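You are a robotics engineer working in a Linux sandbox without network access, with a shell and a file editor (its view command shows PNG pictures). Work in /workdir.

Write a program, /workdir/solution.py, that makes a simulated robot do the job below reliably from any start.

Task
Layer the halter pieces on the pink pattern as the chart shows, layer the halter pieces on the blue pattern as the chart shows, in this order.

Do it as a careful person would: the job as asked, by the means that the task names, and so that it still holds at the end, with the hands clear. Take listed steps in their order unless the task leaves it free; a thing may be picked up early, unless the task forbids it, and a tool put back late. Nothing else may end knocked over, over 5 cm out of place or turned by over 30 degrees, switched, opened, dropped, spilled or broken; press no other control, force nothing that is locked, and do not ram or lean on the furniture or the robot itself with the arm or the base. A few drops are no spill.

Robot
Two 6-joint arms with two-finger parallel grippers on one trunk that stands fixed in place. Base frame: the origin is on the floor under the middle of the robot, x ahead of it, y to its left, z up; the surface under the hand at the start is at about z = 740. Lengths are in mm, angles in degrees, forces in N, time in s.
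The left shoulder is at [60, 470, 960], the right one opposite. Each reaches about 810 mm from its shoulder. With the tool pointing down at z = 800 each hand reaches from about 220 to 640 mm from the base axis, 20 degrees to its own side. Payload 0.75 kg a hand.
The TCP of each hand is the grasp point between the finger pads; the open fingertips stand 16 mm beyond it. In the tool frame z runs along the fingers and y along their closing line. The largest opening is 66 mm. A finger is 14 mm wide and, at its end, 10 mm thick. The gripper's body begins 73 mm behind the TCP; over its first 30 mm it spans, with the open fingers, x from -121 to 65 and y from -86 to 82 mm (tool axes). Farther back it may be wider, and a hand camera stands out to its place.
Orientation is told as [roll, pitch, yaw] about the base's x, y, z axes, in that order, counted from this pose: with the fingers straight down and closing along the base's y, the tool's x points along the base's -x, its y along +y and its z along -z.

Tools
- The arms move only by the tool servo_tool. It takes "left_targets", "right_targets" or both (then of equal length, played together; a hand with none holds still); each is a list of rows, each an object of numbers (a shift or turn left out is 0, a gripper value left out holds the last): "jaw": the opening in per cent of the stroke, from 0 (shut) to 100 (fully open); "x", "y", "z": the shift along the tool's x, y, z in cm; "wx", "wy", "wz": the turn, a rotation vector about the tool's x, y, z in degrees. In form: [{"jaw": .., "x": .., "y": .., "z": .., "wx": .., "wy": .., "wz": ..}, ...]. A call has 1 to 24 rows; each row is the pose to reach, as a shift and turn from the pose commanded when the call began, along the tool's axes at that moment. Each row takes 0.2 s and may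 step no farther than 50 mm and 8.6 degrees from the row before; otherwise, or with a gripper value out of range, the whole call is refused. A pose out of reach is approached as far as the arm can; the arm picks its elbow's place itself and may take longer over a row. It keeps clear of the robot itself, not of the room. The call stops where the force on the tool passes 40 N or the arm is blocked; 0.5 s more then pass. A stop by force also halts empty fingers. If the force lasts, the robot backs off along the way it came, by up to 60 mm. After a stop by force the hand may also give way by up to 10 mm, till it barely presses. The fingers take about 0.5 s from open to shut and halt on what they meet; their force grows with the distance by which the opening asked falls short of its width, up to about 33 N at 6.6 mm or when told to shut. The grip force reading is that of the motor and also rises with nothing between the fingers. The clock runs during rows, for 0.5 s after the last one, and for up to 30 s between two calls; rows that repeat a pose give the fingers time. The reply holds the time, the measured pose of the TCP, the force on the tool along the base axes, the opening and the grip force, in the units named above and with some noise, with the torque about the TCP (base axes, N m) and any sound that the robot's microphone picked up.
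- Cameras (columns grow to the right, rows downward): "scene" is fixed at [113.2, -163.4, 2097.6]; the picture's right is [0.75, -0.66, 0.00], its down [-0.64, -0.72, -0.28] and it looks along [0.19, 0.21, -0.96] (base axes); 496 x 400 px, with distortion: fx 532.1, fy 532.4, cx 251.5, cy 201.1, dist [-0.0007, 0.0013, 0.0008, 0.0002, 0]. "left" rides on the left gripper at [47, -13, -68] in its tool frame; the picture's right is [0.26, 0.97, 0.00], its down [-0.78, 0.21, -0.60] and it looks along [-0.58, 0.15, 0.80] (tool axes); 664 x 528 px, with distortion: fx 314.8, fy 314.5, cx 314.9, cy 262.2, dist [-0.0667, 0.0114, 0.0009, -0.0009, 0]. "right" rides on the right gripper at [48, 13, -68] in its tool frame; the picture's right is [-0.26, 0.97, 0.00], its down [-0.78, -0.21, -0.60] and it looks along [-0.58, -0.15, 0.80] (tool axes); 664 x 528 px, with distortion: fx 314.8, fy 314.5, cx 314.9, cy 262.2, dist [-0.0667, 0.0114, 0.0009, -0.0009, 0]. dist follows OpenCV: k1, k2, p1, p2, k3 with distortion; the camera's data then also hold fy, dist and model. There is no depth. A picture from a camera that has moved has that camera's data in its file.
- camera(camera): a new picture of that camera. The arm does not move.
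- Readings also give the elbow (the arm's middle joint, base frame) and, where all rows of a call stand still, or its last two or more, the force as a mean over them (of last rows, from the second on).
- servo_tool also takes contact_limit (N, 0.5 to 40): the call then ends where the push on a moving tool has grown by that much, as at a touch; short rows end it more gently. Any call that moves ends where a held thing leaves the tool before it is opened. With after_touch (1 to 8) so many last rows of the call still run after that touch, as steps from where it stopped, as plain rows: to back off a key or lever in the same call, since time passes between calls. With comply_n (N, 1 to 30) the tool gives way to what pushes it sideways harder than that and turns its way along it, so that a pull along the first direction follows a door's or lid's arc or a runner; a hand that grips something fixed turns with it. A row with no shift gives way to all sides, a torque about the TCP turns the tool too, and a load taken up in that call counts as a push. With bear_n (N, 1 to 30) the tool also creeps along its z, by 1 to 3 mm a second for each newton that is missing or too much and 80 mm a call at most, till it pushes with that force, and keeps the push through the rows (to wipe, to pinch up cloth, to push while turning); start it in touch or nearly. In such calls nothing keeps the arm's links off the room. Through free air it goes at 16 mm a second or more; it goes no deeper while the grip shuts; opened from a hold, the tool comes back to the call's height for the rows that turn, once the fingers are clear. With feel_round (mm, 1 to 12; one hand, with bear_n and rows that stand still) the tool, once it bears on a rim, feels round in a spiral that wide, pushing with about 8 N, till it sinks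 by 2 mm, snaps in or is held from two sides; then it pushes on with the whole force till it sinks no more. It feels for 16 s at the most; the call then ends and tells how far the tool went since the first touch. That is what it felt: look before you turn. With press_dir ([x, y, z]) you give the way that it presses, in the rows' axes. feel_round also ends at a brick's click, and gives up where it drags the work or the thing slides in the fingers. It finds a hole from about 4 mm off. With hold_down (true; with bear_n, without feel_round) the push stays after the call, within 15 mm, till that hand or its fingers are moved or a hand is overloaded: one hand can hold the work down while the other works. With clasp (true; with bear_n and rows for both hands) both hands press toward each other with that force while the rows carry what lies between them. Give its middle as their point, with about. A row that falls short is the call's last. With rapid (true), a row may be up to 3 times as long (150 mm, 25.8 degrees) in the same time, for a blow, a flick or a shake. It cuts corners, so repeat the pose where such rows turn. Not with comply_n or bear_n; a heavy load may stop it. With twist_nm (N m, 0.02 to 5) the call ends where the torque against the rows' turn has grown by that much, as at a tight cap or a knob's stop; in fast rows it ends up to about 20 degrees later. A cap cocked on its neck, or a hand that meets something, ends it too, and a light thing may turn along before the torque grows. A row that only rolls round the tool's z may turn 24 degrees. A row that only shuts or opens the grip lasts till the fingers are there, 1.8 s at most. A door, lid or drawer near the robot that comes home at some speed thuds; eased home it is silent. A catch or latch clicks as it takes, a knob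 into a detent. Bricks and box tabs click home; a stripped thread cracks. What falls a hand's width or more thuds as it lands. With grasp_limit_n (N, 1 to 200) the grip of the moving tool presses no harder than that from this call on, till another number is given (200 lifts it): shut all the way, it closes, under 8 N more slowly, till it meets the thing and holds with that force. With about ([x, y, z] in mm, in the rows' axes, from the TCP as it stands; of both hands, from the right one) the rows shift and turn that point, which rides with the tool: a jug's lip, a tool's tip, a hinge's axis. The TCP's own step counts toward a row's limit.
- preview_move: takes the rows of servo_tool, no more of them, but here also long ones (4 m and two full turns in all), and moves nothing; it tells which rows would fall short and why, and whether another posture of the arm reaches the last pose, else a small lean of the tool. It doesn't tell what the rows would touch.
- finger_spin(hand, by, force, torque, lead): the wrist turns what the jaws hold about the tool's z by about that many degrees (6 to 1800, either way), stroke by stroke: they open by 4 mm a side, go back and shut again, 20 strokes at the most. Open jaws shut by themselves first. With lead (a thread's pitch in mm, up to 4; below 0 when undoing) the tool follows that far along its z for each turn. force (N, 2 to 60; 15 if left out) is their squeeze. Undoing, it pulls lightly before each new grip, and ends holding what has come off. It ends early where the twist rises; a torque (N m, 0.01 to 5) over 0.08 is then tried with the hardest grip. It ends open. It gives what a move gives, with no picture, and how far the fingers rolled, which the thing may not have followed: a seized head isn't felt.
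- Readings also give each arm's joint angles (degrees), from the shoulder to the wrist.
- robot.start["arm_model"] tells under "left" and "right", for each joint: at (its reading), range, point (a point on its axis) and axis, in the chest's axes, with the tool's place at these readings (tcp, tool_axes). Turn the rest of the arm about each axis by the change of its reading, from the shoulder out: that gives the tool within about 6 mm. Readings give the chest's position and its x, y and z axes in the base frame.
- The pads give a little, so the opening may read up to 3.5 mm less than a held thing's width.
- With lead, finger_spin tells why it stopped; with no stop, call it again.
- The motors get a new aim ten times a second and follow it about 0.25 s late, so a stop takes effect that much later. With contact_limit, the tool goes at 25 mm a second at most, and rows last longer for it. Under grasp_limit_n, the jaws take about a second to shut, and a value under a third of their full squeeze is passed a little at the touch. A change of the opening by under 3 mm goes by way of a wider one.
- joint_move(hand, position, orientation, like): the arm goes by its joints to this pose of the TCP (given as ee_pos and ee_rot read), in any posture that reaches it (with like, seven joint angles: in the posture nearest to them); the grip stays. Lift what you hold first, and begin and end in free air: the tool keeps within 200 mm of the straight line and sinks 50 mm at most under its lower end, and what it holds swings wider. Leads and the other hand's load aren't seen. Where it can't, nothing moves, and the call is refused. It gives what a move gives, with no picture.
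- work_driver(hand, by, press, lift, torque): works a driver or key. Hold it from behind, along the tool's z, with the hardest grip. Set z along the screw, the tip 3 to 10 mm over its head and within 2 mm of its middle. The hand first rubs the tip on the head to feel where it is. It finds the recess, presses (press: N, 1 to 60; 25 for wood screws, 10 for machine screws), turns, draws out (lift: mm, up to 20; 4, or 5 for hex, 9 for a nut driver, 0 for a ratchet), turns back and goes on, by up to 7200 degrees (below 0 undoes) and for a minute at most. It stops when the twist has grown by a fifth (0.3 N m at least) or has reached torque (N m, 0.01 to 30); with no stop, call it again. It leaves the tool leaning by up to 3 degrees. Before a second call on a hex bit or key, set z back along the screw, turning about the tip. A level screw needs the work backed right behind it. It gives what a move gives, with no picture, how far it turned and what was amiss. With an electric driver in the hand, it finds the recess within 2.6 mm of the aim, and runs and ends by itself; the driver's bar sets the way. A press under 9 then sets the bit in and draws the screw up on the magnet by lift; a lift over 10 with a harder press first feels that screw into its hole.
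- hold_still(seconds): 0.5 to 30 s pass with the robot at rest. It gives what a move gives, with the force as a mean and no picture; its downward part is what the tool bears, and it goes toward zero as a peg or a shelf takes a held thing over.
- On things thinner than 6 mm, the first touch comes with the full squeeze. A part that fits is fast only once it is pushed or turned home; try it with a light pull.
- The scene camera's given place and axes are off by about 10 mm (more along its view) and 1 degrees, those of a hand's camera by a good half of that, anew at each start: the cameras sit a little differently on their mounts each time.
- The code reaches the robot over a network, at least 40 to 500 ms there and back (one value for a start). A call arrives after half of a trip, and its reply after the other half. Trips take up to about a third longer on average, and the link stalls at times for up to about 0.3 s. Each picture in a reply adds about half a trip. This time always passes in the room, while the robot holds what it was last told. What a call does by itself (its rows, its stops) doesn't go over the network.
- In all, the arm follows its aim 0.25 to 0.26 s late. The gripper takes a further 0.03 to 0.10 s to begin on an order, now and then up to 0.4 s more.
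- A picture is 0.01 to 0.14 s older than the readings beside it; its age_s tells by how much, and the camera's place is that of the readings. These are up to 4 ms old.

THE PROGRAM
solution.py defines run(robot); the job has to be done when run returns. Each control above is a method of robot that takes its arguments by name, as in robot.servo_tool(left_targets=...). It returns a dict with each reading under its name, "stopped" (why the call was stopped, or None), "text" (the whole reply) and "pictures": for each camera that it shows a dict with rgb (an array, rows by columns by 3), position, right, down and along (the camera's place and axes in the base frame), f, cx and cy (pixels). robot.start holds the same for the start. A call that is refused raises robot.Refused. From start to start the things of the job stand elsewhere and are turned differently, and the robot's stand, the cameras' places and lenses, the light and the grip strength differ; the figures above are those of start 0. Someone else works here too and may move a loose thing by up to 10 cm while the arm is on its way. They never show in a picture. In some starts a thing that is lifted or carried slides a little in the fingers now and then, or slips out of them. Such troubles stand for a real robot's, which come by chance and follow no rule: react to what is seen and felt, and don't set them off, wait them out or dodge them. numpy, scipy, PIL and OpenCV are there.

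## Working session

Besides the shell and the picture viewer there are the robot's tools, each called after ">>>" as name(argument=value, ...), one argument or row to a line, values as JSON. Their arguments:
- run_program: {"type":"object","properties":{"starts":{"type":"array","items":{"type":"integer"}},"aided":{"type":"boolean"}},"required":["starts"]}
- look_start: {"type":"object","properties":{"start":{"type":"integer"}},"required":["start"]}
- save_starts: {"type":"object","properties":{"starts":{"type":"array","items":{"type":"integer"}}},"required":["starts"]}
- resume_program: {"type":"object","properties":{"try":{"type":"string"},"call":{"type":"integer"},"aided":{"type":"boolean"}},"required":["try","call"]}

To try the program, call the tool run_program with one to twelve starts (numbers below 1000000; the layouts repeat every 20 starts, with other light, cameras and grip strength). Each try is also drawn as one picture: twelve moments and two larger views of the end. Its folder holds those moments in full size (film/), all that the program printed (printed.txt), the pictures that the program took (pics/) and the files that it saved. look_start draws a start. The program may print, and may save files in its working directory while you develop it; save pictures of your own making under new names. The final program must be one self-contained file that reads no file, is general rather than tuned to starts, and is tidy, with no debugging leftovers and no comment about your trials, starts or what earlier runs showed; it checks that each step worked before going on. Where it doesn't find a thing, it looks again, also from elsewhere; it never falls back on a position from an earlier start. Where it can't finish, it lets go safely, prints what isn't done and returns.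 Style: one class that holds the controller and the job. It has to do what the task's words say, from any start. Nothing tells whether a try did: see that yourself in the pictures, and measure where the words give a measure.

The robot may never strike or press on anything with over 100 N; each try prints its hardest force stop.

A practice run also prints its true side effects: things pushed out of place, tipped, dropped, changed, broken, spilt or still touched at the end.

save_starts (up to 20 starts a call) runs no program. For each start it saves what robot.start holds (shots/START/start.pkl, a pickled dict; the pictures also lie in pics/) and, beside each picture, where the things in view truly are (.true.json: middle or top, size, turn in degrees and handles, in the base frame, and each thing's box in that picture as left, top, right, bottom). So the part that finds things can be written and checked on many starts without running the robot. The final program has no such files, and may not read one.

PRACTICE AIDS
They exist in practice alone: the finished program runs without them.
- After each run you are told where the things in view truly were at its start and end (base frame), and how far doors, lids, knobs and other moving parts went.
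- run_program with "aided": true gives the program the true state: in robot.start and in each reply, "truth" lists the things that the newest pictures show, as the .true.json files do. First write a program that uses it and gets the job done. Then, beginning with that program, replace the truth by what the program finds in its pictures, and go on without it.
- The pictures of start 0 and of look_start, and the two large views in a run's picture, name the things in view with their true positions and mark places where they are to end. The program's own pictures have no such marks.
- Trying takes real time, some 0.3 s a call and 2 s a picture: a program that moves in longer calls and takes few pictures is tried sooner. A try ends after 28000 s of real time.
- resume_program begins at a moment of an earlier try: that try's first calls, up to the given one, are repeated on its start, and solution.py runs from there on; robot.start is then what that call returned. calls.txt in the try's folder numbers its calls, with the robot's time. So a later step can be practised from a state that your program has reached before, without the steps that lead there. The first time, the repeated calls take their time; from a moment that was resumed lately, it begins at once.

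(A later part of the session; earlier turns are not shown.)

```bash
cd /workdir; ls runs | tail -15; cmp solution.py sol_045.py && echo same; cat runs/045_start106/printed.txt | head -30; sed -n 1,120p dev/p1.py
```

```text
044_start26
044_start8
044_start9
045_start100
045_start101
045_start102
045_start103
045_start105
045_start106
045_start108
045_start109
045_start112
045_start115
045_start116
045_start118
same
Stopped: the pink pattern is not to be seen.
Not done on the pink pattern: gold, mesh, lining, cup.
Not done on the blue pattern: gold, mesh, lining, cup.
"""Layers the halter pieces on the pink pattern and then on the blue one.

Lengths are in mm and angles in radians. A hand's pose is the middle between its fingertips with the tool's
axes. Places are told in the frame of the cutting mat's grid, which lies close to the robot's base frame.
"""
import itertools
from types import SimpleNamespace

import cv2
import numpy as np
from scipy import ndimage
from scipy.spatial.transform import Rotation

HANDS = ("left", "right")
PATTERNS = ("pink", "blue")
LAYERS = ("gold", "mesh", "lining", "cup")
JOINTS = [0, 1, 3, 4, 5, 6]
UP = np.array([0.0, 0.0, 1.0])
DOWNWARD = np.diag([-1.0, 1.0, -1.0])
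STROKE = 66.0
TIP = np.array([3.8, 0.0, 16.0])
WRIST, REACH = 216.0, 583.0  # from the fingertips to the wrist, and from there to the shoulder at most
LINK = 304.0  # the length of the upper arm, and of the forearm
WRIST_TURN = np.radians(168)
STANCES = np.radians(sorted(itertools.product((0, 8, -8, 16, -16), range(24, -40, -6)),
                            key=lambda stance: 1.3 * abs(stance[0]) + abs(stance[1])))
FRICTION = np.radians([[-0.15, -1.4, -0.4, -0.17, -0.35, -0.25], [0.15, 0.95, 0.4, 0.17, 0.35, 0.25]])

# Silhouette of a fingertip, from the middle of its end: pairs of points along three edges.
FINGER_EDGES = np.array([[[3.5, 0, 0], [-3.5, 0, 0]], [[-5.4, 0.1, -1.2], [-15.4, 2.8, -30]],
                         [[11.2, 14.4, -30], [5.2, 2.4, -1.2]]])

MAT_Z = 749.0
CARRY_Z = 935.0
PARKING = np.array([330.0, 420.0, 960.0])
STAND_X, STAND_Z = 160.0, 818.0  # the front edge and the top of the robot's own stand
STAND_Y = 295.0  # how far to the side a piece can lie on the stand, clear of the arms' feet
GRID = np.array([19.95, 19.96])

# Half of a cloth piece's outline, from the apex round to the middle of the base.
HALF_OUTLINE = np.array([[75, 0], [71.6, 5], [66.4, 10], [53.4, 20], [38.3, 30], [21.1, 40], [2.2, 50],
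                         [-19.3, 60], [-31.7, 65], [-46.3, 70], [-54.6, 72], [-63, 73], [-64.8, 70],
                         [-67.1, 65], [-68.7, 60], [-70.8, 50], [-72.3, 40], [-74.1, 20], [-74.8, 0]])
OUTLINE = np.vstack([HALF_OUTLINE, HALF_OUTLINE[-2:0:-1] * [1, -1]])
APEX = np.array([75.0, 0.0])
CENTROID = np.array([-17.0, 0.0])
AXLE = np.array([-45.0, 0.0])  # the point of a dragged piece that doesn't slide sideways
CLOTH_THICKNESS = 1.4

# Poses within a piece that put the apex, the left corner or the right corner (index -1) in the apex's place.
CORNERS = np.array([[0.0, 0.0, 0.0], [-23.0, 9.5, 2.133], [-23.0, -9.5, -2.133]])
PATTERN_Z = MAT_Z + 4

# The hand's height and lean in a tow, and its lead over the piece's middle; the same when a piece is turned over.
TOW_HEIGHT, TOW_LEAN, TOW_LEAD = 42.0, np.radians(35), 50.0
FLIP_HEIGHT, FLIP_LEAN, FLIP_LEAD = 60.0, np.radians(20), 38.0
TOW_LAG, TOW_SKEW = 1.7, np.radians(2.5)  # how far a piece towed straight by a base corner stays behind, and askew
FLIP_GAIN = 19.0  # how far beyond its former base a turned piece comes to lie
FAIR_TOW = 150.0  # the cost up to which a tow needs no other one before it
LAY_HEIGHT = 9.0
PARALLAX = 0.9  # how much farther from the watching camera a piece looks than it lies
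FINGER_ROOM = APEX + [[x, y] for x in (-12, -2) for y in (-34, -24, 24, 34)]

# Logarithms of colours against the mat's: red less green, blue less green, green; and the speckle.
TONES = {"mat": (0.0, 0.0, 0.0, 0.02), "glitter": (0.39, -0.15, 0.3, 0.03), "plain": (0.41, -0.43, -0.04, 0.005),
         "mesh": (0.31, 0.09, 0.58, 0.003), "lining": (0.48, -0.04, 0.21, 0.004), "cup": (0.32, 0.12, -0.58, 0.01),
         "pink": (0.68, 0.26, 0.16, 0.004), "blue": (0.02, 0.35, 0.29, 0.004)}
TONE_SPREAD = np.array([0.06, 0.06, 0.3, 0.012])
FACES = {"gold": ("glitter", "plain"), "mesh": ("mesh",), "lining": ("lining",), "cup": ("cup",),
         "pink": ("pink",), "blue": ("blue",)}
SIZES = {"gold": 1.0, "mesh": 1.0, "lining": 1.0, "cup": 0.722, "pink": 1.067, "blue": 1.067}

# The plan is a picture of the work area from above.
PLAN_CORNER, PLAN_CELL, PLAN_SHAPE = np.array([130.0, -700.0]), 2.0, (300, 700)


def rotation(vector):
    return Rotation.from_rotvec(vector).as_matrix()


def rotvec(matrix):
    return Rotation.from_matrix(matrix).as_rotvec()


def unit(v):
    return v / np.linalg.norm(v, axis=-1, keepdims=True)


def wrap(value, period=2 * np.pi):
    return (value + period / 2) % period - period / 2


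def turned(points, angle):
    c, s = np.cos(angle), np.sin(angle)
    return np.asarray(points) @ np.array([[c, s], [-s, c]])


def placed(points, pose):
    return turned(points, pose[2]) + pose[:2]


def within(points, pose):
    return turned(np.asarray(points) - pose[:2], -pose[2])


def joined(pose, part):
    return np.r_[placed(part[:2], pose), pose[2] + part[2]]


def inverse(pose):
    return np.r_[-turned(pose[:2], -pose[2]), -pose[2]]


def along(points, poses):
    """Points of a piece in each of its poses."""
    cos, sin, (x, y) = np.cos(poses[:, 2:]), np.sin(poses[:, 2:]), points.T
    return np.stack([cos * x - sin * y, sin * x + cos * y], -1) + poses[:, None, :2]


def trailing(axles, headings):
```

```bash
cd /workdir; cat dev/p2.py
```

```text
    # ---------------------------------------------------------------- seeing

    def view_of(self, arm, picture, place, axes):
        """A picture with its camera's pose and its tones."""
        rgb, mat = picture["rgb"].astype(np.float32), self.mat_mask(picture["rgb"])
        if mat.sum() > 3000:
            arm.mat = np.median(rgb[mat], axis=0)
        red, green, blue = cv2.split(np.log((cv2.GaussianBlur(rgb, (0, 0), 0.7) + 5) / (arm.mat + 5)).astype(np.float32))
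        ripple = np.abs(red + green - cv2.GaussianBlur(red + green, (0, 0), 4)) / 2
        speckle = cv2.medianBlur(np.minimum(ripple * 2000, 60).astype(np.uint8), 15).astype(np.float32) / 2000
        return SimpleNamespace(arm=arm, picture=picture, place=place, axes=axes, opening=arm.jaw,
                               tones=cv2.merge([red - green, blue - green, green, speckle]))

    @staticmethod
    def pixels_of(view, points):
        """Where points lie in a view, and whether they are in it and clear of the fingers."""
        arm, pixels = view.arm, project(view.picture, view.place, view.axes, points)
        clear = ((pixels > 2) & (pixels < np.array(view.tones.shape[1::-1]) - 3)).all(-1)
        sight = unit((points - view.place) @ view.axes @ arm.mount_axes.T)
        for side in ([1, 1, 1], [1, -1, 1]):
            edges = (FINGER_EDGES + [0, view.opening / 2, 0]) * side + TIP - arm.mount - arm.expected[21:]
            walls = unit(np.cross(edges[:, 0], edges[:, 1]))
            walls *= np.sign(walls @ edges.mean((0, 1)))[:, None]
            clear &= (sight @ walls.T).min(-1) < -0.025
        return pixels, clear

    def from_above(self, view):
        """The tone that a view shows in each cell of the plan, and how steeply it sees the cell."""
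        points = raised(self.cells, MAT_Z + 2)
        pixels, clear = self.pixels_of(view, points)
        tones = sample(cv2.GaussianBlur(view.tones, (0, 0), 1.5), pixels)
        distance = np.linalg.norm((tones[..., None, :] - list(TONES.values())) / TONE_SPREAD, axis=-1)
        return distance.argmin(-1), clear * unit(view.place - points)[..., 2]

    def draw_plan(self, view, anew=True):
        """Enters a view where it is the steepest; anew, also wherever it is steep enough."""
        tones, worth = self.from_above(view)
        better = worth > np.clip(self.plan_worth, 0.45, 0.72 if anew else 1.0)
        self.plan[better], self.plan_worth[better] = tones[better], worth[better]

    def shows(self, *tones):
        return np.isin(self.plan, [list(TONES).index(tone) for tone in tones])

    def things(self, kind):
        """The things of a kind in the plan, with their middles and their main faces."""
        whole = cv2.contourArea(OUTLINE.astype(np.float32)) * (SIZES[kind] / PLAN_CELL) ** 2
        labels = ndimage.label(ndimage.binary_opening(self.shows(*FACES[kind]), iterations=2))[0]
        ground, found = self.shows("mat", "plain", *PATTERNS), []
        for label in np.nonzero(np.bincount(labels.ravel())[1:] > 0.25 * whole)[0] + 1:
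            blob = ndimage.binary_fill_holes(labels == label)
            ring = ndimage.binary_dilation(blob, iterations=8) & ~ndimage.binary_dilation(blob, iterations=3)
            if blob.sum() < 1.7 * whole and ground[ring].mean() > 0.5:
                face = max(FACES[kind], key=lambda tone: self.shows(tone)[blob].sum())
                found.append(SimpleNamespace(kind=kind, face=face, blob=blob, middle=self.cells[blob].mean(0),
                                             share=blob.sum() / whole))
        return found

    def loose(self, kind):
        """The things of a kind that are not yet part of a stack, the most complete first."""
        taken = [stack.pose[:2] for stack in self.stacks.values() if kind in LAYERS[:stack.layers]]
        free = [thing for thing in self.things(kind) if all(np.linalg.norm(thing.middle - at) > 60 for at in taken)]
        return sorted(free, key=lambda thing: abs(np.log(thing.share)))

    def fit_outline(self, view, face, size, pose, height, spans=(8, 4, 2.5, 2, 2), part=(CENTROID, np.inf)):
        """Draws an outline onto the edges of a face's colour near it, using the part within a radius of a point.

        height gives the heights of points of the rim. Returns the pose, the share of the visible rim that fits,
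        and the share of it that has the face's colour just inside.
        """
        points, normals = rim(OUTLINE * size, 150)
        used = np.linalg.norm(points - part[0], axis=1) < part[1]
        points, normals, pose = points[used], normals[used], np.array(pose, float)
        for span in spans:
            at, out, t = placed(points, pose), turned(normals, pose[2]), np.arange(-span - 2, span + 2.01, 0.25)
            probes = raised(at[:, None] + t[:, None] * out[:, None], np.reshape(height(at, out), (-1, 1)))
            pixels, clear = self.pixels_of(view, probes)
            tones = (sample(view.tones, pixels)[..., :3] - TONES[face][:3]) / (1.6 * TONE_SPREAD[:3])
            likeness = np.exp(-0.5 * (tones ** 2).sum(-1))
            change = np.linalg.norm((tones[:, 12:-4] - tones[:, 4:-12]) * [1, 1, 2], axis=2)
            inner, outer = likeness[:, :-16], likeness[:, 16:]
            score = np.sqrt(change) * inner * np.clip(1.3 - outer / (inner + 0.01), 0, 1)
            near = score > 0.6 * score.max(1, keepdims=True)
            miss = t[8:-8][(change * near).argmax(1)]
            visible, strength = clear.all(1), np.clip(score.max(1) / 0.3, 0, 1)
            weight = visible * strength / (1 + (2 * miss / span) ** 2) ** 2
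            lever = at - pose[:2]
            jacobian = np.column_stack([out, lever[:, 0] * out[:, 1] - lever[:, 1] * out[:, 0]])
            pose += np.linalg.solve(jacobian.T * weight @ jacobian + np.diag([0.1, 0.1, 300]), jacobian.T * weight @ miss)
        count = max(visible.sum(), len(points) / 2)
        return SimpleNamespace(pose=pose, fit=np.exp(-0.5 * (miss[visible & (strength > 0.5)] / 1.2) ** 2).sum() / count,
                               filled=(likeness[visible, 0] > 0.2).sum() / count)

    @staticmethod
    def rim_height(view):
        """Where its side faces the camera, a pattern's colour ends at the mat."""
        return lambda at, out: np.where(((view.place[:2] - at) * out).sum(1) > 0, MAT_Z + 1, PATTERN_Z)

    def rough_poses(self, thing):
        """Three poses, one for each corner as the apex, that put the most of a thing's border on its outline."""
        points, normals = rim(OUTLINE * SIZES[thing.kind], 60)
        shifts = thing.middle + np.stack(np.meshgrid(*[np.arange(-42, 43, 3.0)] * 2), -1).reshape(-1, 2)
        shape, found = ndimage.gaussian_filter(thing.blob.astype(np.float32), 1.5), []
        for angle in np.radians(np.arange(0, 360, 5)):
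            probes = shifts[:, None] + turned(np.vstack([points - 4 * normals, points + 4 * normals]), angle)
            values = sample(shape, ((probes - PLAN_CORNER) / PLAN_CELL)[..., ::-1])
            scores = values[:, :60].sum(1) - 1.5 * values[:, 60:].sum(1)
            found.append(np.r_[shifts[scores.argmax()], angle, scores.max()])
        found = np.roll(found, 12 - np.argmax(found, axis=0)[3], axis=0).reshape(3, 24, 4)
        return found[range(3), found[..., 3].argmax(1), :3]

    def fit_thing(self, view, thing, heading, z=MAT_Z + CLOTH_THICKNESS):
        """Gives a thing its pose. Its three corners are much alike; the one toward heading is the likeliest apex."""
        size, height = SIZES[thing.kind], self.rim_height(view) if thing.kind in PATTERNS else lambda *_: z
        fits = [self.fit_outline(view, thing.face, size, pose, height) for pose in self.rough_poses(thing)]
        best = max(fits, key=lambda found: found.fit + 0.06 * np.cos(found.pose[2] - heading))
        thing.pose, thing.fit = np.r_[best.pose[:2], wrap(best.pose[2])], best.fit
        return thing

    def flap(self, piece):
        """The corner of a piece that lies folded over on top of it, if any. On the gold it shows the other face."""
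        spots = placed(TIPS[:, None] + np.arange(70)[:, None] * unit(CENTROID - TIPS[:, None]), piece.pose)
        inside = sample(piece.blob.astype(np.float32), ((spots - PLAN_CORNER) / PLAN_CELL)[..., ::-1]) > 0.5
        missing = (inside.cumsum(1) == 0).sum(1)
        if piece.kind == "gold":
            reverse = ndimage.binary_opening(piece.blob & self.shows(*set(FACES["gold"]) - {piece.face}))
            folded = reverse.sum() * PLAN_CELL ** 2 > 60
        else:
            folded = piece.kind != "cup" and piece.corners[0].fit < 0.5
        return missing.argmax() if folded and piece.fit < 0.7 and missing.max() > 20 else None

    def fit_held(self, view, face, stack, guess, lift):
        """Fits a piece that lies on a stack but for its apex, which is held up by lift."""
        border, normals = rim(OUTLINE * SIZES[stack.colour], 60)

        def height(at, _):
            beyond = ((within(at, stack.pose)[:, None] - border) * normals).sum(2).max(1)
            station = np.linalg.norm(at - placed(APEX, guess), axis=1)
            lying = np.interp(beyond, [5, 35], [self.top_of(stack), MAT_Z]) + CLOTH_THICKNESS
            return lying + lift * np.clip(1 - station / 70, 0, 1) ** 2

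        return self.fit_outline(view, face, 1.0, guess, height, (12, 6, 3, 2, 2), (-APEX, 123 if lift < 15 else 107))

    def find_corners(self, view, face, pose, z):
        """Fits each of the three corners of a piece near a pose by itself; None if there is no such piece."""
        span = np.arange(-125.0, 126)
        cells = placed(CENTROID, pose) + np.stack(np.meshgrid(span, span, indexing="ij"), -1)
        pixels, clear = self.pixels_of(view, raised(cells, z))
        colours = np.array(list(TONES.values()))[:, :3]
        distance = np.linalg.norm((sample(view.tones, pixels)[..., None, :3] - colours) / TONE_SPREAD[:3], axis=-1)
        labels = ndimage.label(ndimage.binary_opening(clear & (distance.argmin(-1) == list(TONES).index(face))))[0]
        cloth = cells[labels == np.bincount(labels[85:-85, 85:-85].ravel(), minlength=2)[1:].argmax() + 1]
        if len(cloth) < 3000:
            return None
        corners = []
        for tip, corner in zip(TIPS, CORNERS):
            reach = within(cloth, joined(pose, corner))[:, 0]
            end = cloth[reach > reach.max() - 2].mean(0) + turned([2, 0], pose[2] + corner[2])
            guesses = [np.r_[end - turned(tip, heading), heading] for heading in pose[2] + np.radians([0, 18, -18])]
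            found = max((self.fit_outline(view, face, 1.0, guess, lambda *_: z, (6, 4, 2.5, 2), (tip, 50))
                         for guess in guesses), key=lambda fitted: fitted.fit)
            corners.append(SimpleNamespace(pose=found.pose if found.fit > 0.5 else guesses[0], fit=found.fit))
        return corners

    @staticmethod
    def top_of(stack):
        return PATTERN_Z + CLOTH_THICKNESS * stack.layers if stack else MAT_Z

    def look_at(self, arm, point, yaw=0.0):
        """A view with the point just below the open fingertips, entered in the plan."""
        self.park(self.other(arm))
        sight = arm.mount - TIP + 250 * unit(TIP + [14, 0, 0] - arm.mount)
        yaw, pitch, place = self.wound(arm, point, yaw), np.radians(10), raised(point, 910)
        for _ in range(4):
            place = (place + raised(point, MAT_Z) - self.leaned(arm, place, yaw, pitch) @ sight) / 2
        self.cross(arm, np.r_[place, yaw, pitch], jaw=STROKE, rest=2)
        view = self.look(arm)
        self.draw_plan(view)
        return view

    def wound(self, arm, point, yaw):
        """The same yaw, wound to where the wrist can reach it."""
        bearing = self.outward(arm, point)[1]
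        return bearing + np.clip(wrap(yaw - bearing), -WRIST_TURN, WRIST_TURN)

    def nearest_arm(self, *points):
        return min(self.arms.values(), key=lambda arm: max(self.outward(arm, point)[0] for point in points))

    def locate(self, kind, near, heading=0.0, arm=None):
        """Looks closely at the thing of a kind that was last seen near a point, and follows it if it has moved."""
        for attempt in range(4):
            view = self.look_at(arm or self.nearest_arm(near), near, yaw=[0.0, 0.0, 0.6, -0.6][attempt])
            found = [thing for thing in self.loose(kind) if np.linalg.norm(thing.middle - near) < 140]
            if not found:
                continue
            thing = min(found, key=lambda thing: np.linalg.norm(thing.middle - near))
            centred, near = np.linalg.norm(thing.middle - near) < 25, thing.middle
            self.fit_thing(view, thing, heading)
            if centred and (thing.fit > 0.6 or attempt > 1):
                rumpled = thing.fit < 0.7 and SIZES[kind] == 1
                z = self.top_of(self.stack_under(near)) + CLOTH_THICKNESS
                thing.corners = rumpled and self.find_corners(view, thing.face, thing.pose, z) or [thing] * 3
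                return thing
        raise GiveUp(f"the {kind} piece is not where it was")

    # ---------------------------------------------------------------- getting ready

    def prepare(self, arm):
        """Finds the fingertips in the hand's picture, and the arm's errors from three views of the grid."""
        x, y, turn = 380.0, 210.0 * arm.side, -arm.side * np.radians(70)
        self.travel(arm, [x, y, 900], rest=2)
        picture = self.take_picture(arm)
        self.find_fingertips(arm, picture, STROKE)
        self.register(arm, picture)
        for stop in ([x, y, 835, turn], [x + 40, y - 70 * arm.side, 850, turn / 3.5, np.radians(-15)]):
            self.travel(arm, stop, rest=2)
            self.look(arm)

    def join_frames(self, view):
        """Both arms must count the grid's lines alike: shifts an arm's frame to where its view agrees with the plan."""
        tones, worth = self.from_above(view)
        both, arm = (worth > 0.65) & (self.plan_worth > 0.65), view.arm
        shifts = [GRID * [i, k] for i in (0, -1, 1) for k in (0, -1, 1)]
        shifted = [np.roll(tones, np.rint(way / PLAN_CELL).astype(int), (0, 1)) for way in shifts]
        shift = shifts[np.argmax([(seen == self.plan)[both].sum() for seen in shifted])]
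        arm.errors[15:17] += shift
        arm.expected[15:17] += shift
        arm.sightings = [(q, place + raised(shift, 0), axes) for q, place, axes in arm.sightings]
        view.place = view.place + raised(shift, 0)

    def survey(self, first=False):
        """Draws the plan afresh from views of both hands."""
        self.plan_worth[:] = 0
        for arm in self.arms.values():
            self.park(self.other(arm))
            if first:
                self.prepare(arm)
            for count, (x, y) in enumerate(((250, 30), (430, 130), (430, 330), (250, 430), (250, 230))):
                self.cross(arm, [x, y * arm.side, 930, 0, np.radians(8)], jaw=STROKE, rest=2)
                view = self.look(arm)
                if first and count == 0:
                    self.join_frames(view)
                self.draw_plan(view, anew=False)
            if len(arm.sightings) < 3:
                raise GiveUp(f"the {arm.name} hand's camera finds no grid on the mat")
```

>>> save_starts(
  starts=[106],
)

```text
shots/106: start.pkl, pics/000_scene.true.json, pics/000_right.true.json, pics/000_left.true.json
```

```bash
cd /workdir; cat dev/p3.py
```

```text
    # ---------------------------------------------------------------- taking hold

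    def can_reach(self, arm, place, axes):
        q, miss = self.solve(arm, place, axes, arm.aim)
        if miss > 1:
            return False
        row = self.row(arm.command, *self.chain(arm, q)[:2], arm.jaw)
        return "fall short" not in self.robot.preview_move(**{arm.name + "_targets": [row]})["text"]

    @staticmethod
    def stances(arm, point, yaw):
        """Skews from a yaw and pitches in which the hand reaches a point of the mat, the best first."""
        yaws, pitches = yaw + STANCES[:, 0], STANCES[:, 1]
        back = np.column_stack([np.sin(pitches) * np.cos(yaws), np.sin(pitches) * np.sin(yaws), np.cos(pitches)])
        return STANCES[np.linalg.norm(np.r_[point, MAT_Z] + WRIST * back - arm.points[1], axis=1) < REACH - 5]

    def land(self, arm, point, axes, floor):
        """Lowers the fingertips till they bear lightly on the floor under them."""
        for height, step in ((14, 20), (8, 4), (3.5, 4)):
            stopped = self.move(arm, raised(point, floor + height), axes, step=step)
            if stopped and self.tip_pose(arm)[0][2] > floor + 5:
                raise GiveUp(f"the {arm.name} hand was stopped: {stopped[:90]}")
            if height > 10:
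                self.settle(arm, 1.5, 1)
        force = arm.name + "_wrist_force"
        free, give = self.state[force][2], np.clip((self.outward(arm, point)[0] / 330) ** 2, 0.6, 2.5)
        for _ in range(14):
            place, turn = self.tip_pose(arm)
            step = max(0.7 * (place[2] - floor - 0.5), give)
            arm.aim = arm.aim + self.solve(arm, place - step * UP, turn, arm.q)[0] - arm.q
            stopped = self.send(arm, [(*self.led(arm), arm.jaw)])
            height = self.tip_pose(arm)[0][2]
            if place[2] - height > 0.5 * step and height > floor + 1.5:
                free = self.state[force][2]
            if stopped or (self.state[force][2] - free > 4 and place[2] - height < 0.3 * step):
                return

    def stack_under(self, point):
        """The stack that open fingers at a point would come down on, if any."""
        for stack in self.stacks.values():
            border = placed(OUTLINE * SIZES[stack.colour], stack.pose).astype(np.float32)
            if cv2.pointPolygonTest(border, tuple(map(float, point)), True) > -6:
                return stack
        return None

    def look_down(self, arm, thing, corner, floor):
        """How far the corner under the fingers lies from where it was seen."""
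        picture, size = self.take_picture(arm), SIZES[thing.kind]
        view, tip = self.view_of(arm, picture, *self.camera_pose(arm, arm.q)), size * TIPS[corner]
        pose, z = thing.corners[corner].pose, floor + CLOTH_THICKNESS
        found = self.fit_outline(view, thing.face, size, pose, lambda *_: z, (14, 7, 3, 2, 2), (tip, 60))
        shift = placed(tip, found.pose) - placed(tip, pose)
        if found.filled < 0.4 or np.linalg.norm(shift) > (20 if found.fit > 0.6 else 8):
            raise GiveUp(f"the {thing.kind} piece has moved")
        return shift * (found.fit > 0.6)

    def close_on(self, arm, point, axes, creep, floor, soft):
        """Sets the fingertips down at a point, to which they creep as they bear, and shuts them. They stay off cloth."""
        if floor > PATTERN_Z:
            self.move(arm, raised(point, floor + 8), axes, step=10)
            self.move(arm, raised(point, floor + 1), axes, step=3)
            self.settle(arm)
        else:
            self.land(arm, point - creep, axes, floor)
            miss = self.tip_pose(arm)[0][:2] - point + 0.4 * creep
            if abs(miss @ axes[:2, 0]) > 2 or abs(miss @ axes[:2, 1]) > 3.5:
                self.land(arm, point - creep - 0.8 * miss, axes, floor)
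        for count in range(5):
            self.grip(arm, 0, grasp_limit_n=200 if soft else 10)
            if count and self.state[arm.name + "_grasp_force"] > (14 if soft else 7):
                return

    def pinch(self, arm, thing, station, facing=1, corner=0):
        """Takes a piece by a corner, with a finger on the mat to either side, so that it rises between them.

        The hand faces the way the corner points, or with facing -1 the other way. The station is its distance from
        the tip. Returns where it grips.
        """
        soft, pose = thing.kind != "cup", joined(thing.corners[corner].pose, CORNERS[corner])
        apex, ahead = placed(APEX * SIZES[thing.kind], pose), turned([1, 0], pose[2])
        floor = self.top_of(self.stack_under(apex - station * ahead))
        opening = STROKE if not soft else 48 if floor == MAT_Z else 18  # fingers beside a pattern would squeeze it away
        self.failed_grips.append(apex)
        distance, bearing = self.outward(arm, apex)
        creep = turned([np.interp(distance, [400, 560, 660], [0.5, 2, 5]), 0], bearing)
        yaw = self.wound(arm, apex, pose[2] + (facing < 0) * np.pi)
        stances = self.stances(arm, apex - station * ahead, yaw) + [yaw, 0]
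        if not len(stances):
            raise GiveUp(f"the {thing.kind} piece is out of reach")
        self.cross(arm, np.r_[max(apex[0], STAND_X + 70), apex[1], 860, stances[0]], jaw=opening, rest=0)
        for stance in stances:
            axes = tool_axes(*stance)
            edge = 6 * axes[:2, 2] @ ahead  # a leaning fingertip meets the cloth with its edge
            point = apex - (station - edge) * ahead
            if self.can_reach(arm, raised(point - creep - [7, 0], MAT_Z - 4), axes):
                break
        else:
            raise GiveUp(f"the {thing.kind} piece lies too near the robot")
        self.travel(arm, np.r_[max(point[0], STAND_X + 50), point[1], 830, stance], rest=0)
        self.travel(arm, np.r_[point - creep, 789, stance], rest=2)
        shift = self.look_down(arm, thing, corner, floor)
        self.close_on(arm, point + shift, axes, creep, floor, soft)
        place = self.tip_pose(arm)[0]
        depth = (apex + shift - place[:2]) @ ahead + edge
        stopped = self.move(arm, place + 14 * UP, axes, step=6)
        if stopped or depth < 3 or self.state[arm.name + "_opening"] < 0.8:
            self.move(arm, place + 4 * UP, axes, step=6)
            self.let_go(arm)
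            raise GiveUp(f"the fingers got no firm hold of the {thing.kind} piece")
        self.failed_grips.clear()
        arm.load, self.plan[thing.blob] = thing.kind, list(TONES).index("mat")
        return SimpleNamespace(at=within(place[:2] - shift, pose) * [1, 0], skew=wrap(stance[0] - pose[2]),
                               pitch=stance[1], height=place[2] - floor)

    def let_go(self, arm, opening=30.0, forward=6.0, rise=45.0):
        """Opens, and draws the fingers up and a little the way the hand faces."""
        arm.load = None
        self.grip(arm, opening)
        away = raised(turned([forward, 0], arm.turn[0]), rise)
        self.travel(arm, np.r_[self.aimed(arm)[0] + away, arm.turn], step=12, rest=0)

    # ---------------------------------------------------------------- towing the gold

    @staticmethod
    def bent_track(start, bend, radius, run):
        """The poses of a piece that is towed round a bend and then straight on."""
        arc = radius * abs(bend)
        way = np.linspace(0, arc + run, 13)
        headings = start[2] + bend * np.minimum(way / max(arc, 1), 1)
        middle = (headings[1:] + headings[:-1]) / 2
        steps = np.diff(way)[:, None] * np.column_stack([np.cos(middle), np.sin(middle)])
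        return trailing(placed(AXLE, start) + np.vstack([[0, 0], np.cumsum(steps, axis=0)]), headings)

    @staticmethod
    def smooth_track(start, end):
        """The poses of a piece that is towed along a curve which runs out straight into a pose."""
        span = np.linalg.norm(placed(AXLE, end) - placed(AXLE, start))
        knots = np.array([placed(AXLE + [span * share, 0], pose)
                          for share, pose in ((0, start), (0.22, start), (-0.55, end), (-0.3, end), (0, end))])
        t = np.linspace(0, 1, 19)[:, None]
        for _ in range(4):
            ahead = np.diff(knots, axis=-2)
            knots = knots[..., :-1, :] + t[..., None] * ahead
        return trailing(knots[:, 0], np.unwrap(np.r_[start[2], np.arctan2(ahead[:, 0, 1], ahead[:, 0, 0])])[1:])

    def room_for(self, piece):
        """How far each cell of the plan is from anything but bare mat and from any other piece; the mat's bounds."""
        own = ndimage.binary_dilation(piece.blob, iterations=3)
        taken = np.any([thing.blob for kind in LAYERS for thing in self.things(kind)], axis=0) & ~own
        bare, free = (ndimage.distance_transform_edt(area) * PLAN_CELL for area in (self.shows("mat") | own, ~taken))
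        low, high = np.percentile(self.cells[bare > 4], [0.2, 99.8], axis=0) + [[-6], [6]]
        return SimpleNamespace(bare=bare, free=free, low=low, high=high)

    @staticmethod
    def lack(distances, points, wanted):
        """The share of the room wanted round some points that is missing."""
        cells = np.moveaxis((points - PLAN_CORNER) / PLAN_CELL, -1, 0)
        return np.mean(np.clip(1 - ndimage.map_coordinates(distances, cells, order=1) / wanted, 0, 1), axis=-1)

    @staticmethod
    def too_near(pose):
        """The cost of taking a piece by a corner that lies close to the stand."""
        return 50 * max(STAND_X + 32 + 45 * abs(np.sin(pose[2])) - placed(APEX, pose)[0], 0)

    def rate(self, room, corner, track, flip=False):
        """A tow by a corner with the hand that suits it best, the pose in which it leaves the piece, and its cost."""
        last = joined(track[-1], [-2 * APEX[0] - FLIP_GAIN, 0, np.pi]) if flip else track[-1]
        swept = along(BODY, np.vstack([track, last]))
        grip, hands = placed(APEX, track[0]), along(np.array([[FLIP_LEAD if flip else TOW_LEAD, 0]]), track)[:, 0]
        fingers = placed(FINGER_ROOM, track[0])
        cost = (900 * self.lack(room.free, swept[-1], 10) + 1200 * self.lack(room.free, swept, 6).max()
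                + 600 * self.lack(room.bare, fingers[:, None], 6).max() + 220 * self.lack(room.bare, fingers, 22)
                + 20 * np.abs(swept - np.clip(swept, room.low, room.high)).sum(2).mean(1).max()
                + 8 * max(min(STAND_X + 36, hands[0, 0]) - hands[:, 0].min(), 0)
                + self.too_near(track[0]) + 150 * (flip and corner != 0)
                + 400 * max(sum(np.linalg.norm(grip - point) < 25 for point in self.failed_grips) - 1, 0))
        points = np.vstack([grip, hands, placed(APEX, last) if flip else hands[-1]])
        headings, options = np.r_[track[0, 2], track[:, 2], track[-1, 2]], []
        for arm in self.arms.values():
            x, y = (points - arm.points[1, :2]).T
            distance = np.hypot(x, y)
            strain = (flip * 0.5 * max(distance[-1] - 570, 0) + 2 * max(distance.max() - 640, 0)
                      + 2 * max(190 - distance.min(), 0))
            for facing in (1, -1):
                yaws = headings + (facing < 0) * np.pi
                twist, stances = np.abs(np.unwrap(wrap(yaws - np.arctan2(y, x)))), self.stances(arm, grip, yaws[0])
                if len(stances) and twist[0] < WRIST_TURN - 0.1 and twist.max() < WRIST_TURN + 0.2:
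                    awkward = (facing > 0) == flip
                    options.append((strain + 100 * np.abs(stances[0]).sum() + 3 * twist.max()
                                    + 200 * max(twist.max() - WRIST_TURN, 0) + 120 * awkward, arm.name, facing))
        strain, hand, facing = min(options, default=(np.inf, HANDS[0], 1))
        return SimpleNamespace(arm=self.arms[hand], facing=facing, corner=corner, track=track, flip=flip, home=False,
                               result=joined(last, inverse(CORNERS[-corner if flip else corner])), cost=cost + strain)

    def way_home(self, room, pose, stack):
        """The best tow from a pose onto a stack. Only a long and nearly straight one brings a piece in line."""
        tows = []
        for corner in (1, -1):
            track = self.smooth_track(joined(pose, CORNERS[corner]), joined(stack.pose, CORNERS[corner]))
            steps = np.linalg.norm(np.diff(along(AXLE[None], track)[:, 0], axis=0), axis=1) + 1e-3
            curvature = np.abs(np.diff(track[:, 2]) / steps).max()
            tow = self.rate(room, corner, track) if curvature < 1 / 25 else SimpleNamespace(cost=np.inf)
            tow.cost += 8000 * max(curvature - 1 / 300, 0) + 0.6 * max(170 - steps.sum(), 0) + 0.05 * steps.sum()
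            tow.home = True
            tows.append(tow)
        return min(tows, key=lambda tow: tow.cost)

    def next_tow(self, piece, stack):
        """Tows a piece home if it can; else turns it over or shifts it, to where it has a good way on."""
        room, upside_down = self.room_for(piece), piece.face == "glitter"
        flip = upside_down and self.too_near(piece.pose) < FAIR_TOW
        best = SimpleNamespace(cost=np.inf) if upside_down or piece.fit < 0.55 else self.way_home(room, piece.pose, stack)
        if best.cost < FAIR_TOW:
            return best
        tows, bends = [], np.radians(np.arange(-108, 109, 12))
        for corner in (0, 1, -1):
            start = joined(piece.corners[corner].pose, CORNERS[corner])
            doubt = max(max(other.fit for other in piece.corners) - piece.corners[corner].fit - 0.1, 0)
            doubt += 0.6 * (corner != 0 and piece.fit < 0.6 and not upside_down)  # ridges roll out best from the apex
            for bend, radius, run in itertools.product(bends, (70, 140, 280), range(0, 280, 20)):
                if radius * abs(bend) + run < 300 and (bend or radius == 70):
                    tow = self.rate(room, corner, self.bent_track(start, bend, radius, run), flip)
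                    tow.cost += 25 * abs(bend) + 0.03 * run + 1500 * doubt + (0 if flip else FAIR_TOW)
                    tows.append(tow)
        for tow in sorted(tows, key=lambda tow: tow.cost):
            if tow.cost > best.cost:
                break
            if upside_down and not flip:
                tow.cost += self.too_near(tow.result - [16, 0, 0]) + 100 * abs(wrap(tow.result[2] - piece.pose[2]))
            else:
                tow.cost += self.way_home(room, tow.result, stack).cost
            best = min(best, tow, key=lambda tow: tow.cost)
        if best.cost == np.inf:
            raise GiveUp("there is no way to tow the gold piece")
        return best

    def take_corner(self, piece, tow):
        """Takes hold for a tow. Returns the hand's pitch, and a function that gives its stops over poses of the piece."""
        self.park(self.other(tow.arm))
        hold = self.pinch(tow.arm, piece, 6.5, tow.facing, tow.corner)
        yaw = tow.arm.turn[0] - wrap(hold.skew, np.pi) - tow.track[0, 2]
        return hold.pitch, lambda pose, back, height, lean: np.r_[placed(hold.at - [back, 0], pose), MAT_Z + height,
                                                                  yaw + pose[2], lean]
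< truncated lines 244-331 >
...if x < STAND_X + 50 else y
            return np.array([x, y, z, stack.pose[2] + hold.skew, pitch])

        self.travel(arm, on_axis(STAND_X + 90, CARRY_Z), on_axis(STAND_X + 75, STAND_Z + 94), step=20, rest=0)
        self.travel(arm, on_axis(STAND_X + 40, STAND_Z + 60), on_axis(STAND_X - 60, STAND_Z + 60), step=10)
        take_view = self.watch(arm, stack)

        # The piece's base must leave the stand before its middle lies down, so the hand stays higher for a near stack.
        pitch, last = max(hold.pitch, np.radians(-12)), max(placed(hold.at, stack.pose)[0] - 52, STAND_X + 147)
        high = np.interp(last, [STAND_X + 147, STAND_X + 165], [22, 0])
        self.travel(arm, on_axis(STAND_X + 5, STAND_Z + 58), on_axis(STAND_X + 45, STAND_Z + 32),
                    on_axis(STAND_X + 75, STAND_Z - 13 + high), on_axis(STAND_X + 130, STAND_Z - 37 + high, pitch),
                    on_axis(last, self.top_of(stack) + LAY_HEIGHT + 0.7 * high, pitch), step=9, rest=2)
        return take_view

    def steer(self, arm, hold, face, stack, take_view):
        """Drags a piece home on a stack, swinging the hand out to bring its base in line. Returns its last fit."""
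        floor, grip, goal = self.top_of(stack), hold.at + [3, 0], stack.pose + [0, PARALLAX * arm.side, 0]
        length, home = grip[0] - AXLE[0], AXLE[0]
        axle = within(self.tip_pose(arm)[0][:2], goal) * [1, 0] - [length, 0]
        rests, earlier = [32, 18, 8, 2, 0, 0], []
        while True:
            view, tip = take_view(), self.tip_pose(arm)[0]
            way, lift = tip[:2] - placed(axle, goal), tip[2] - floor
            angles = np.arctan2(way[1], way[0]) + np.array([0] if earlier else [0, -0.12, 0.12])
            guesses = [np.r_[tip[:2] - turned(hold.at - [slack(lift), 0], angle), angle] for angle in angles]
            guesses += [pose + tip * [1, 1, 0] for pose in earlier]
            found = max((self.fit_held(view, face, stack, pose, lift) for pose in guesses), key=lambda fitted: fitted.fit)
            earlier = [found.pose - tip * [1, 1, 0]]
            axle, held = within(placed([AXLE, grip], found.pose if found.fit > 0.3 else guesses[0]), goal)
            short = home - axle[0]
            rests = [rest for rest in rests if rest < max(short - 3, 1)]
            folded = found.fit < 0.17 and found.filled < 0.65
            if folded or not rests or (len(rests) == 1 and short < 1.5 and abs(held[1]) < 2):
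                return found
            rest = rests.pop(0)
            swing = np.clip(-axle[1] * (length / max(short - 4, 14) - 0.5), -16, 16) if rest > 2 else 0.0
            lead = np.sqrt(length ** 2 - min(abs(swing - axle[1]), 60) ** 2)
            ends = axle[0] + np.clip(short - rest, 0, 3), max(home - rest, axle[0])
            steps = [np.array([x + lead + slack(lift), swing]) - held for x in ends]
            self.travel(arm, *[np.r_[tip[:2] + turned(step * [1, 0.85], goal[2]), floor + LAY_HEIGHT, arm.turn]
                               for step in steps], step=5, rest=2)

    def peel_off(self, arm, hold):
        """Lifts a held piece without dragging it."""
        place, (yaw, pitch, _) = self.aimed(arm)[0], arm.turn
        peel = ((15, 21, 1), (40, 71, 0.7), (60, CARRY_Z - place[2], 0.3))
        self.travel(arm, *[np.r_[place + raised(turned([-back, 0], yaw - hold.skew), rise), yaw, pitch * share]
                           for back, rise, share in peel], step=14, rest=0)

    def lay(self, arm, piece, stack):
        """Takes a piece of cloth to a stack, anew till it comes to lie in place. If it stays folded, it is put back."""
        hold, aside, folds = self.pinch(arm, piece, station=8.5), 0.0, 0
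        origin = np.r_[self.aimed(arm)[0], arm.turn]
        self.peel_off(arm, hold)
        for allowed in (9, 11, 15, 24):
            found = self.steer(arm, hold, piece.face, stack, self.draw_in(arm, hold, stack, aside))
            if found.fit < 0.4 or found.filled < 0.8:
                folds += 1
            elif self.worst_miss(found.pose, stack.pose) < allowed:
                return self.let_go(arm, forward=0)
            else:
                aside -= np.clip(within(placed(AXLE, found.pose), stack.pose)[1], -15, 15)
            self.peel_off(arm, hold)
            if folds > 2:
                break
        behind = np.maximum(origin[:2] - turned([110, 0], piece.pose[2]), [STAND_X + 70, -np.inf])
        self.travel(arm, np.r_[behind, CARRY_Z, origin[3]], np.r_[behind, 860, origin[3]], origin, step=14)
        self.let_go(arm, forward=0)
        raise GiveUp(f"the {piece.kind} piece did not come to lie flat")

    @staticmethod
    def cup_place(stack):
        return np.r_[placed(0.7 * (1 - SIZES["cup"]) * CENTROID, stack.pose), stack.pose[2]]

    def set_cup(self, arm, cup, stack):
        """Carries the cup level, and sets it down in the middle of a stack."""
        size, hold = SIZES["cup"], self.pinch(arm, cup, station=10.0)
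        self.travel(arm, np.r_[self.aimed(arm)[0][:2], 850, arm.turn], step=15, rest=0)
        take_view = self.watch(arm, stack)
        goal = self.cup_place(stack)
        floor = self.top_of(stack) + hold.height
        stop = np.r_[placed(hold.at, goal), floor + 7, goal[2] + hold.skew, hold.pitch]
        self.travel(arm, stop + [0, 0, 850 - stop[2], 0, 0], stop + [0, 0, 25, 0, 0], step=25, rest=0)
        self.travel(arm, stop, step=6, rest=2)
        self.settle(arm)
        z = self.tip_pose(arm)[0][2] - hold.height + 2
        found = self.fit_outline(take_view(), "cup", size, goal, lambda *_: z, (14, 7, 3, 2, 2), (-size * APEX, 80))
        if found.fit > 0.45 and self.worst_miss(found.pose, goal, size) > 14:
            stop[:2] = placed(within(stop[:2], found.pose), goal)
            stop[3] += wrap(goal[2] - found.pose[2])
            self.travel(arm, stop, step=5)
        self.travel(arm, stop - [0, 0, 3, 0, 0], step=3)
        self.let_go(arm, opening=60, forward=0)

    # ---------------------------------------------------------------- truing up

    def stroke(self, point, way, floor):
        """Rolls a hand over, sets the side of a fingertip lightly on a piece and slides it. Returns whether it could."""
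        arm = self.nearest_arm(point)
        self.park(self.other(arm))
        self.cross(arm, np.r_[max(point[0], STAND_X + 70), point[1], 880], jaw=STROKE, rest=0)
        for side in (1, -1) if way[1] > 0 else (-1, 1):
            roll, spot = -side * np.radians(44), raised(point, floor)
            at = spot - self.leaned(arm, spot, 0, 0, roll) @ [0, side * (STROKE / 2 + 10), -1.2]
            axes = self.leaned(arm, at, 0, 0, roll)
            if all(self.can_reach(arm, at + raised(end - [5, 0], -2), axes) for end in (0 * way, way)):
                break
        else:
            return False
        self.travel(arm, np.r_[at + 45 * UP, 0, 0, roll], np.r_[at + 13 * UP, 0, 0, roll], step=20)
        self.settle(arm, 1, 2)
        for height in (7, 3.5):
            self.move(arm, at + height * UP, axes, step=4)
        give = np.clip((self.outward(arm, point)[0] / 330) ** 2, 0.6, 2.5)
        forces = [self.state[arm.name + "_wrist_force"][2]]
        for _ in range(14):
            start = self.nudge(arm, -np.clip(give / 1.5, 0.6, 1.0) * UP)
            forces.append(self.state[arm.name + "_wrist_force"][2])
            if len(forces) > 3 and (forces[-2:] > np.median(forces[:-2]) + [1.2, 3]).all():
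                break
        count, rise = int(np.linalg.norm(way) / 3) + 1, 0.0
        for done in range(1, count + 1):
            moved = self.nudge(arm, raised(way / count, rise)) - start
            lag = (way * done / count - moved[:2]) @ unit(way)
            rise = give / 2 if lag > 5 else -moved[2] if moved[2] > 0.4 and lag < 2 else 0.0
        for rise in (1.5 * give, 1.5 * give, 3):
            self.nudge(arm, rise * UP)
        self.move(arm, self.aimed(arm)[0] + 40 * UP, step=12, touching=True)
        return True

    def view_stack(self, stack):
        view = self.look_at(self.nearest_arm(stack.pose[:2]), placed(CENTROID, stack.pose))
        self.find_stack(view, stack)
        return view

    @staticmethod
    def tips_of(corners):
        return np.array([placed(tip, corner.pose) for tip, corner in zip(TIPS, corners)])

    def lies_flat(self, corners):
        """Whether all corners of a piece have their shape, and lie and point the way they should to one another."""
        headings = [wrap(corner.pose[2] - corners[0].pose[2]) for corner in corners]
        sides, whole = (np.linalg.norm(tips - np.roll(tips, 1, axis=0), axis=1) for tips in (self.tips_of(corners), TIPS))
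        return (min(corner.fit for corner in corners) > 0.62 and np.ptp(headings) < np.radians(7)
                and (whole - sides).max() < 9)

    def true_up(self, kind, stack):
        """Looks how a piece of cloth lies on a stack, and strokes its corners into place. Returns whether they are.

        A stroke takes the cloth beneath along, so on other cloth it makes up for only a part of the miss.
        """
        z, face, spared = self.top_of(stack) + CLOTH_THICKNESS, FACES[kind][-1], 4 if stack.layers else 0
        for allowed in (8.5 + spared / 2, 9.5 + spared / 2, 11, 14):
            found = self.find_corners(self.view_stack(stack), face, stack.pose, z)
            if found is None or (kind == "gold" and not self.lies_flat(found)):
                return False
            corners, goals = self.tips_of(found), placed(TIPS, stack.pose)
            misses = np.linalg.norm(goals - corners, axis=1)
            if misses.max() < allowed or misses.max() > 32 or allowed == 14:
                return misses.max() < allowed
            for worst in np.argsort(-misses - 0.4 * ((goals - corners) * unit(goals - goals.mean(0))).sum(1)):
                point = corners[worst] + 26 * unit(corners.mean(0) - corners[worst])
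                way = unit((goals - corners)[worst]) * min(misses[worst] - spared, 20)
                if misses[worst] > 3 + spared and self.stroke(point, way, z):
                    break

    def cup_sits(self, stack):
        size, z = SIZES["cup"], self.top_of(stack) + CLOTH_THICKNESS
        view, goal = self.view_stack(stack), self.cup_place(stack)
        found = self.fit_outline(view, "cup", size, goal, lambda *_: z)
        return found.fit > 0.45 and self.worst_miss(found.pose, goal, size) < 14

    # ---------------------------------------------------------------- the job

    def choose(self, kind, stack):
        """The loose thing of a kind that belongs to a stack: as many as are needed, and of them the nearest to it."""
        others = [other for other in self.stacks.values() if other is not stack and kind in LAYERS[other.layers:]]
        for _ in range(2):
            found = self.loose(kind)[:1 + len(others)]
            if len(found) > len(others):
                break
            self.survey()
        if not found:
            raise GiveUp(f"no loose {kind} piece is to be seen")
        return min(found, key=lambda thing: np.linalg.norm(thing.middle - stack.pose[:2])
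                   - sum(np.linalg.norm(thing.middle - other.pose[:2]) for other in others))

    def advance(self, piece, stack):
        """Takes a piece one step on its way to a stack. Returns the pose in which it should lie then."""
        flap = None if self.just_swept else self.flap(piece)
        self.just_swept = flap is not None
        if self.just_swept:
            self.unroll(piece, flap)
            return piece.pose
        if piece.kind == "gold":  # it crumples when it hangs, so it is never carried
            tow = self.next_tow(piece, stack)
            (self.turn_over if tow.flip else self.tow)(piece, tow)
            return tow.result
        arm = self.nearest_arm(placed(APEX * SIZES[piece.kind], piece.pose), placed(APEX, stack.pose))
        self.park(self.other(arm))
        (self.set_cup if piece.kind == "cup" else self.lay)(arm, piece, stack)
        return stack.pose

    def add_layer(self, stack):
        kind, heading = LAYERS[stack.layers], stack.pose[2]
        near, trouble = self.choose(kind, stack).middle, f"the {kind} piece did not come to lie flat and in place"
        for _ in range(10):
            try:
                if kind == "gold" and np.linalg.norm(near - stack.pose[:2]) > 60:
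                    self.view_stack(stack)
                pose = self.advance(self.locate(kind, near, heading), stack)
                near, heading = placed(CENTROID, pose), pose[2]
                if np.linalg.norm(pose[:2] - stack.pose[:2]) < 40 and (
                        self.cup_sits(stack) if kind == "cup" else self.true_up(kind, stack)):
                    stack.layers += 1
                    return
            except GiveUp as reason:
                print(f"Looking anew: {reason}.")
                self.free_hands()
                self.survey()
                near, trouble = self.choose(kind, stack).middle, reason
        raise GiveUp(trouble)

    def free_hands(self):
        """Sets down what a hand still holds, over the mat, and takes both hands out of the way."""
        for arm in sorted(self.arms.values(), key=lambda arm: not arm.load):
            self.start_afresh(arm)
            if arm.load and self.state[arm.name + "_opening"] > 0.6 and self.aimed(arm)[0][2] > MAT_Z + 75:
                x, y = np.maximum(self.aimed(arm)[0][:2], [STAND_X + 130, -np.inf])
                self.cross(arm, np.r_[x, y, 900, arm.turn], rest=0)
                self.travel(arm, np.r_[x + 40, y, 830], np.r_[x + 110, y, 790], step=15)
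            if arm.load or arm.jaw < 20:
                self.let_go(arm)
            try:
                self.park(arm)
            except GiveUp:
                self.unwind(arm)

    def run(self):
        try:
            self.survey(first=True)
            for colour in PATTERNS:
                pattern = self.locate(colour, self.choose_pattern(colour).middle)
                self.stacks[colour] = SimpleNamespace(colour=colour, pose=pattern.pose, layers=0)
            for stack in self.stacks.values():
                while stack.layers < len(LAYERS):
                    self.add_layer(stack)
        except (GiveUp, self.robot.Refused) as reason:
            print(f"Stopped: {reason}.")
        try:
            self.free_hands()
        except (GiveUp, self.robot.Refused) as reason:
            print(f"The hands may not be clear: {reason}.")
        for colour in PATTERNS:
            missing = ", ".join(LAYERS[self.stacks[colour].layers if colour in self.stacks else 0:])
            print(f"Not done on the {colour} pattern: {missing}." if missing else f"The {colour} pattern is layered.")

    def choose_pattern(self, colour):
        if not self.loose(colour):
            self.survey()
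        if not self.loose(colour):
            raise GiveUp(f"the {colour} pattern is not to be seen")
        return self.loose(colour)[0]


def run(robot):
    HalterJob(robot).run()
```

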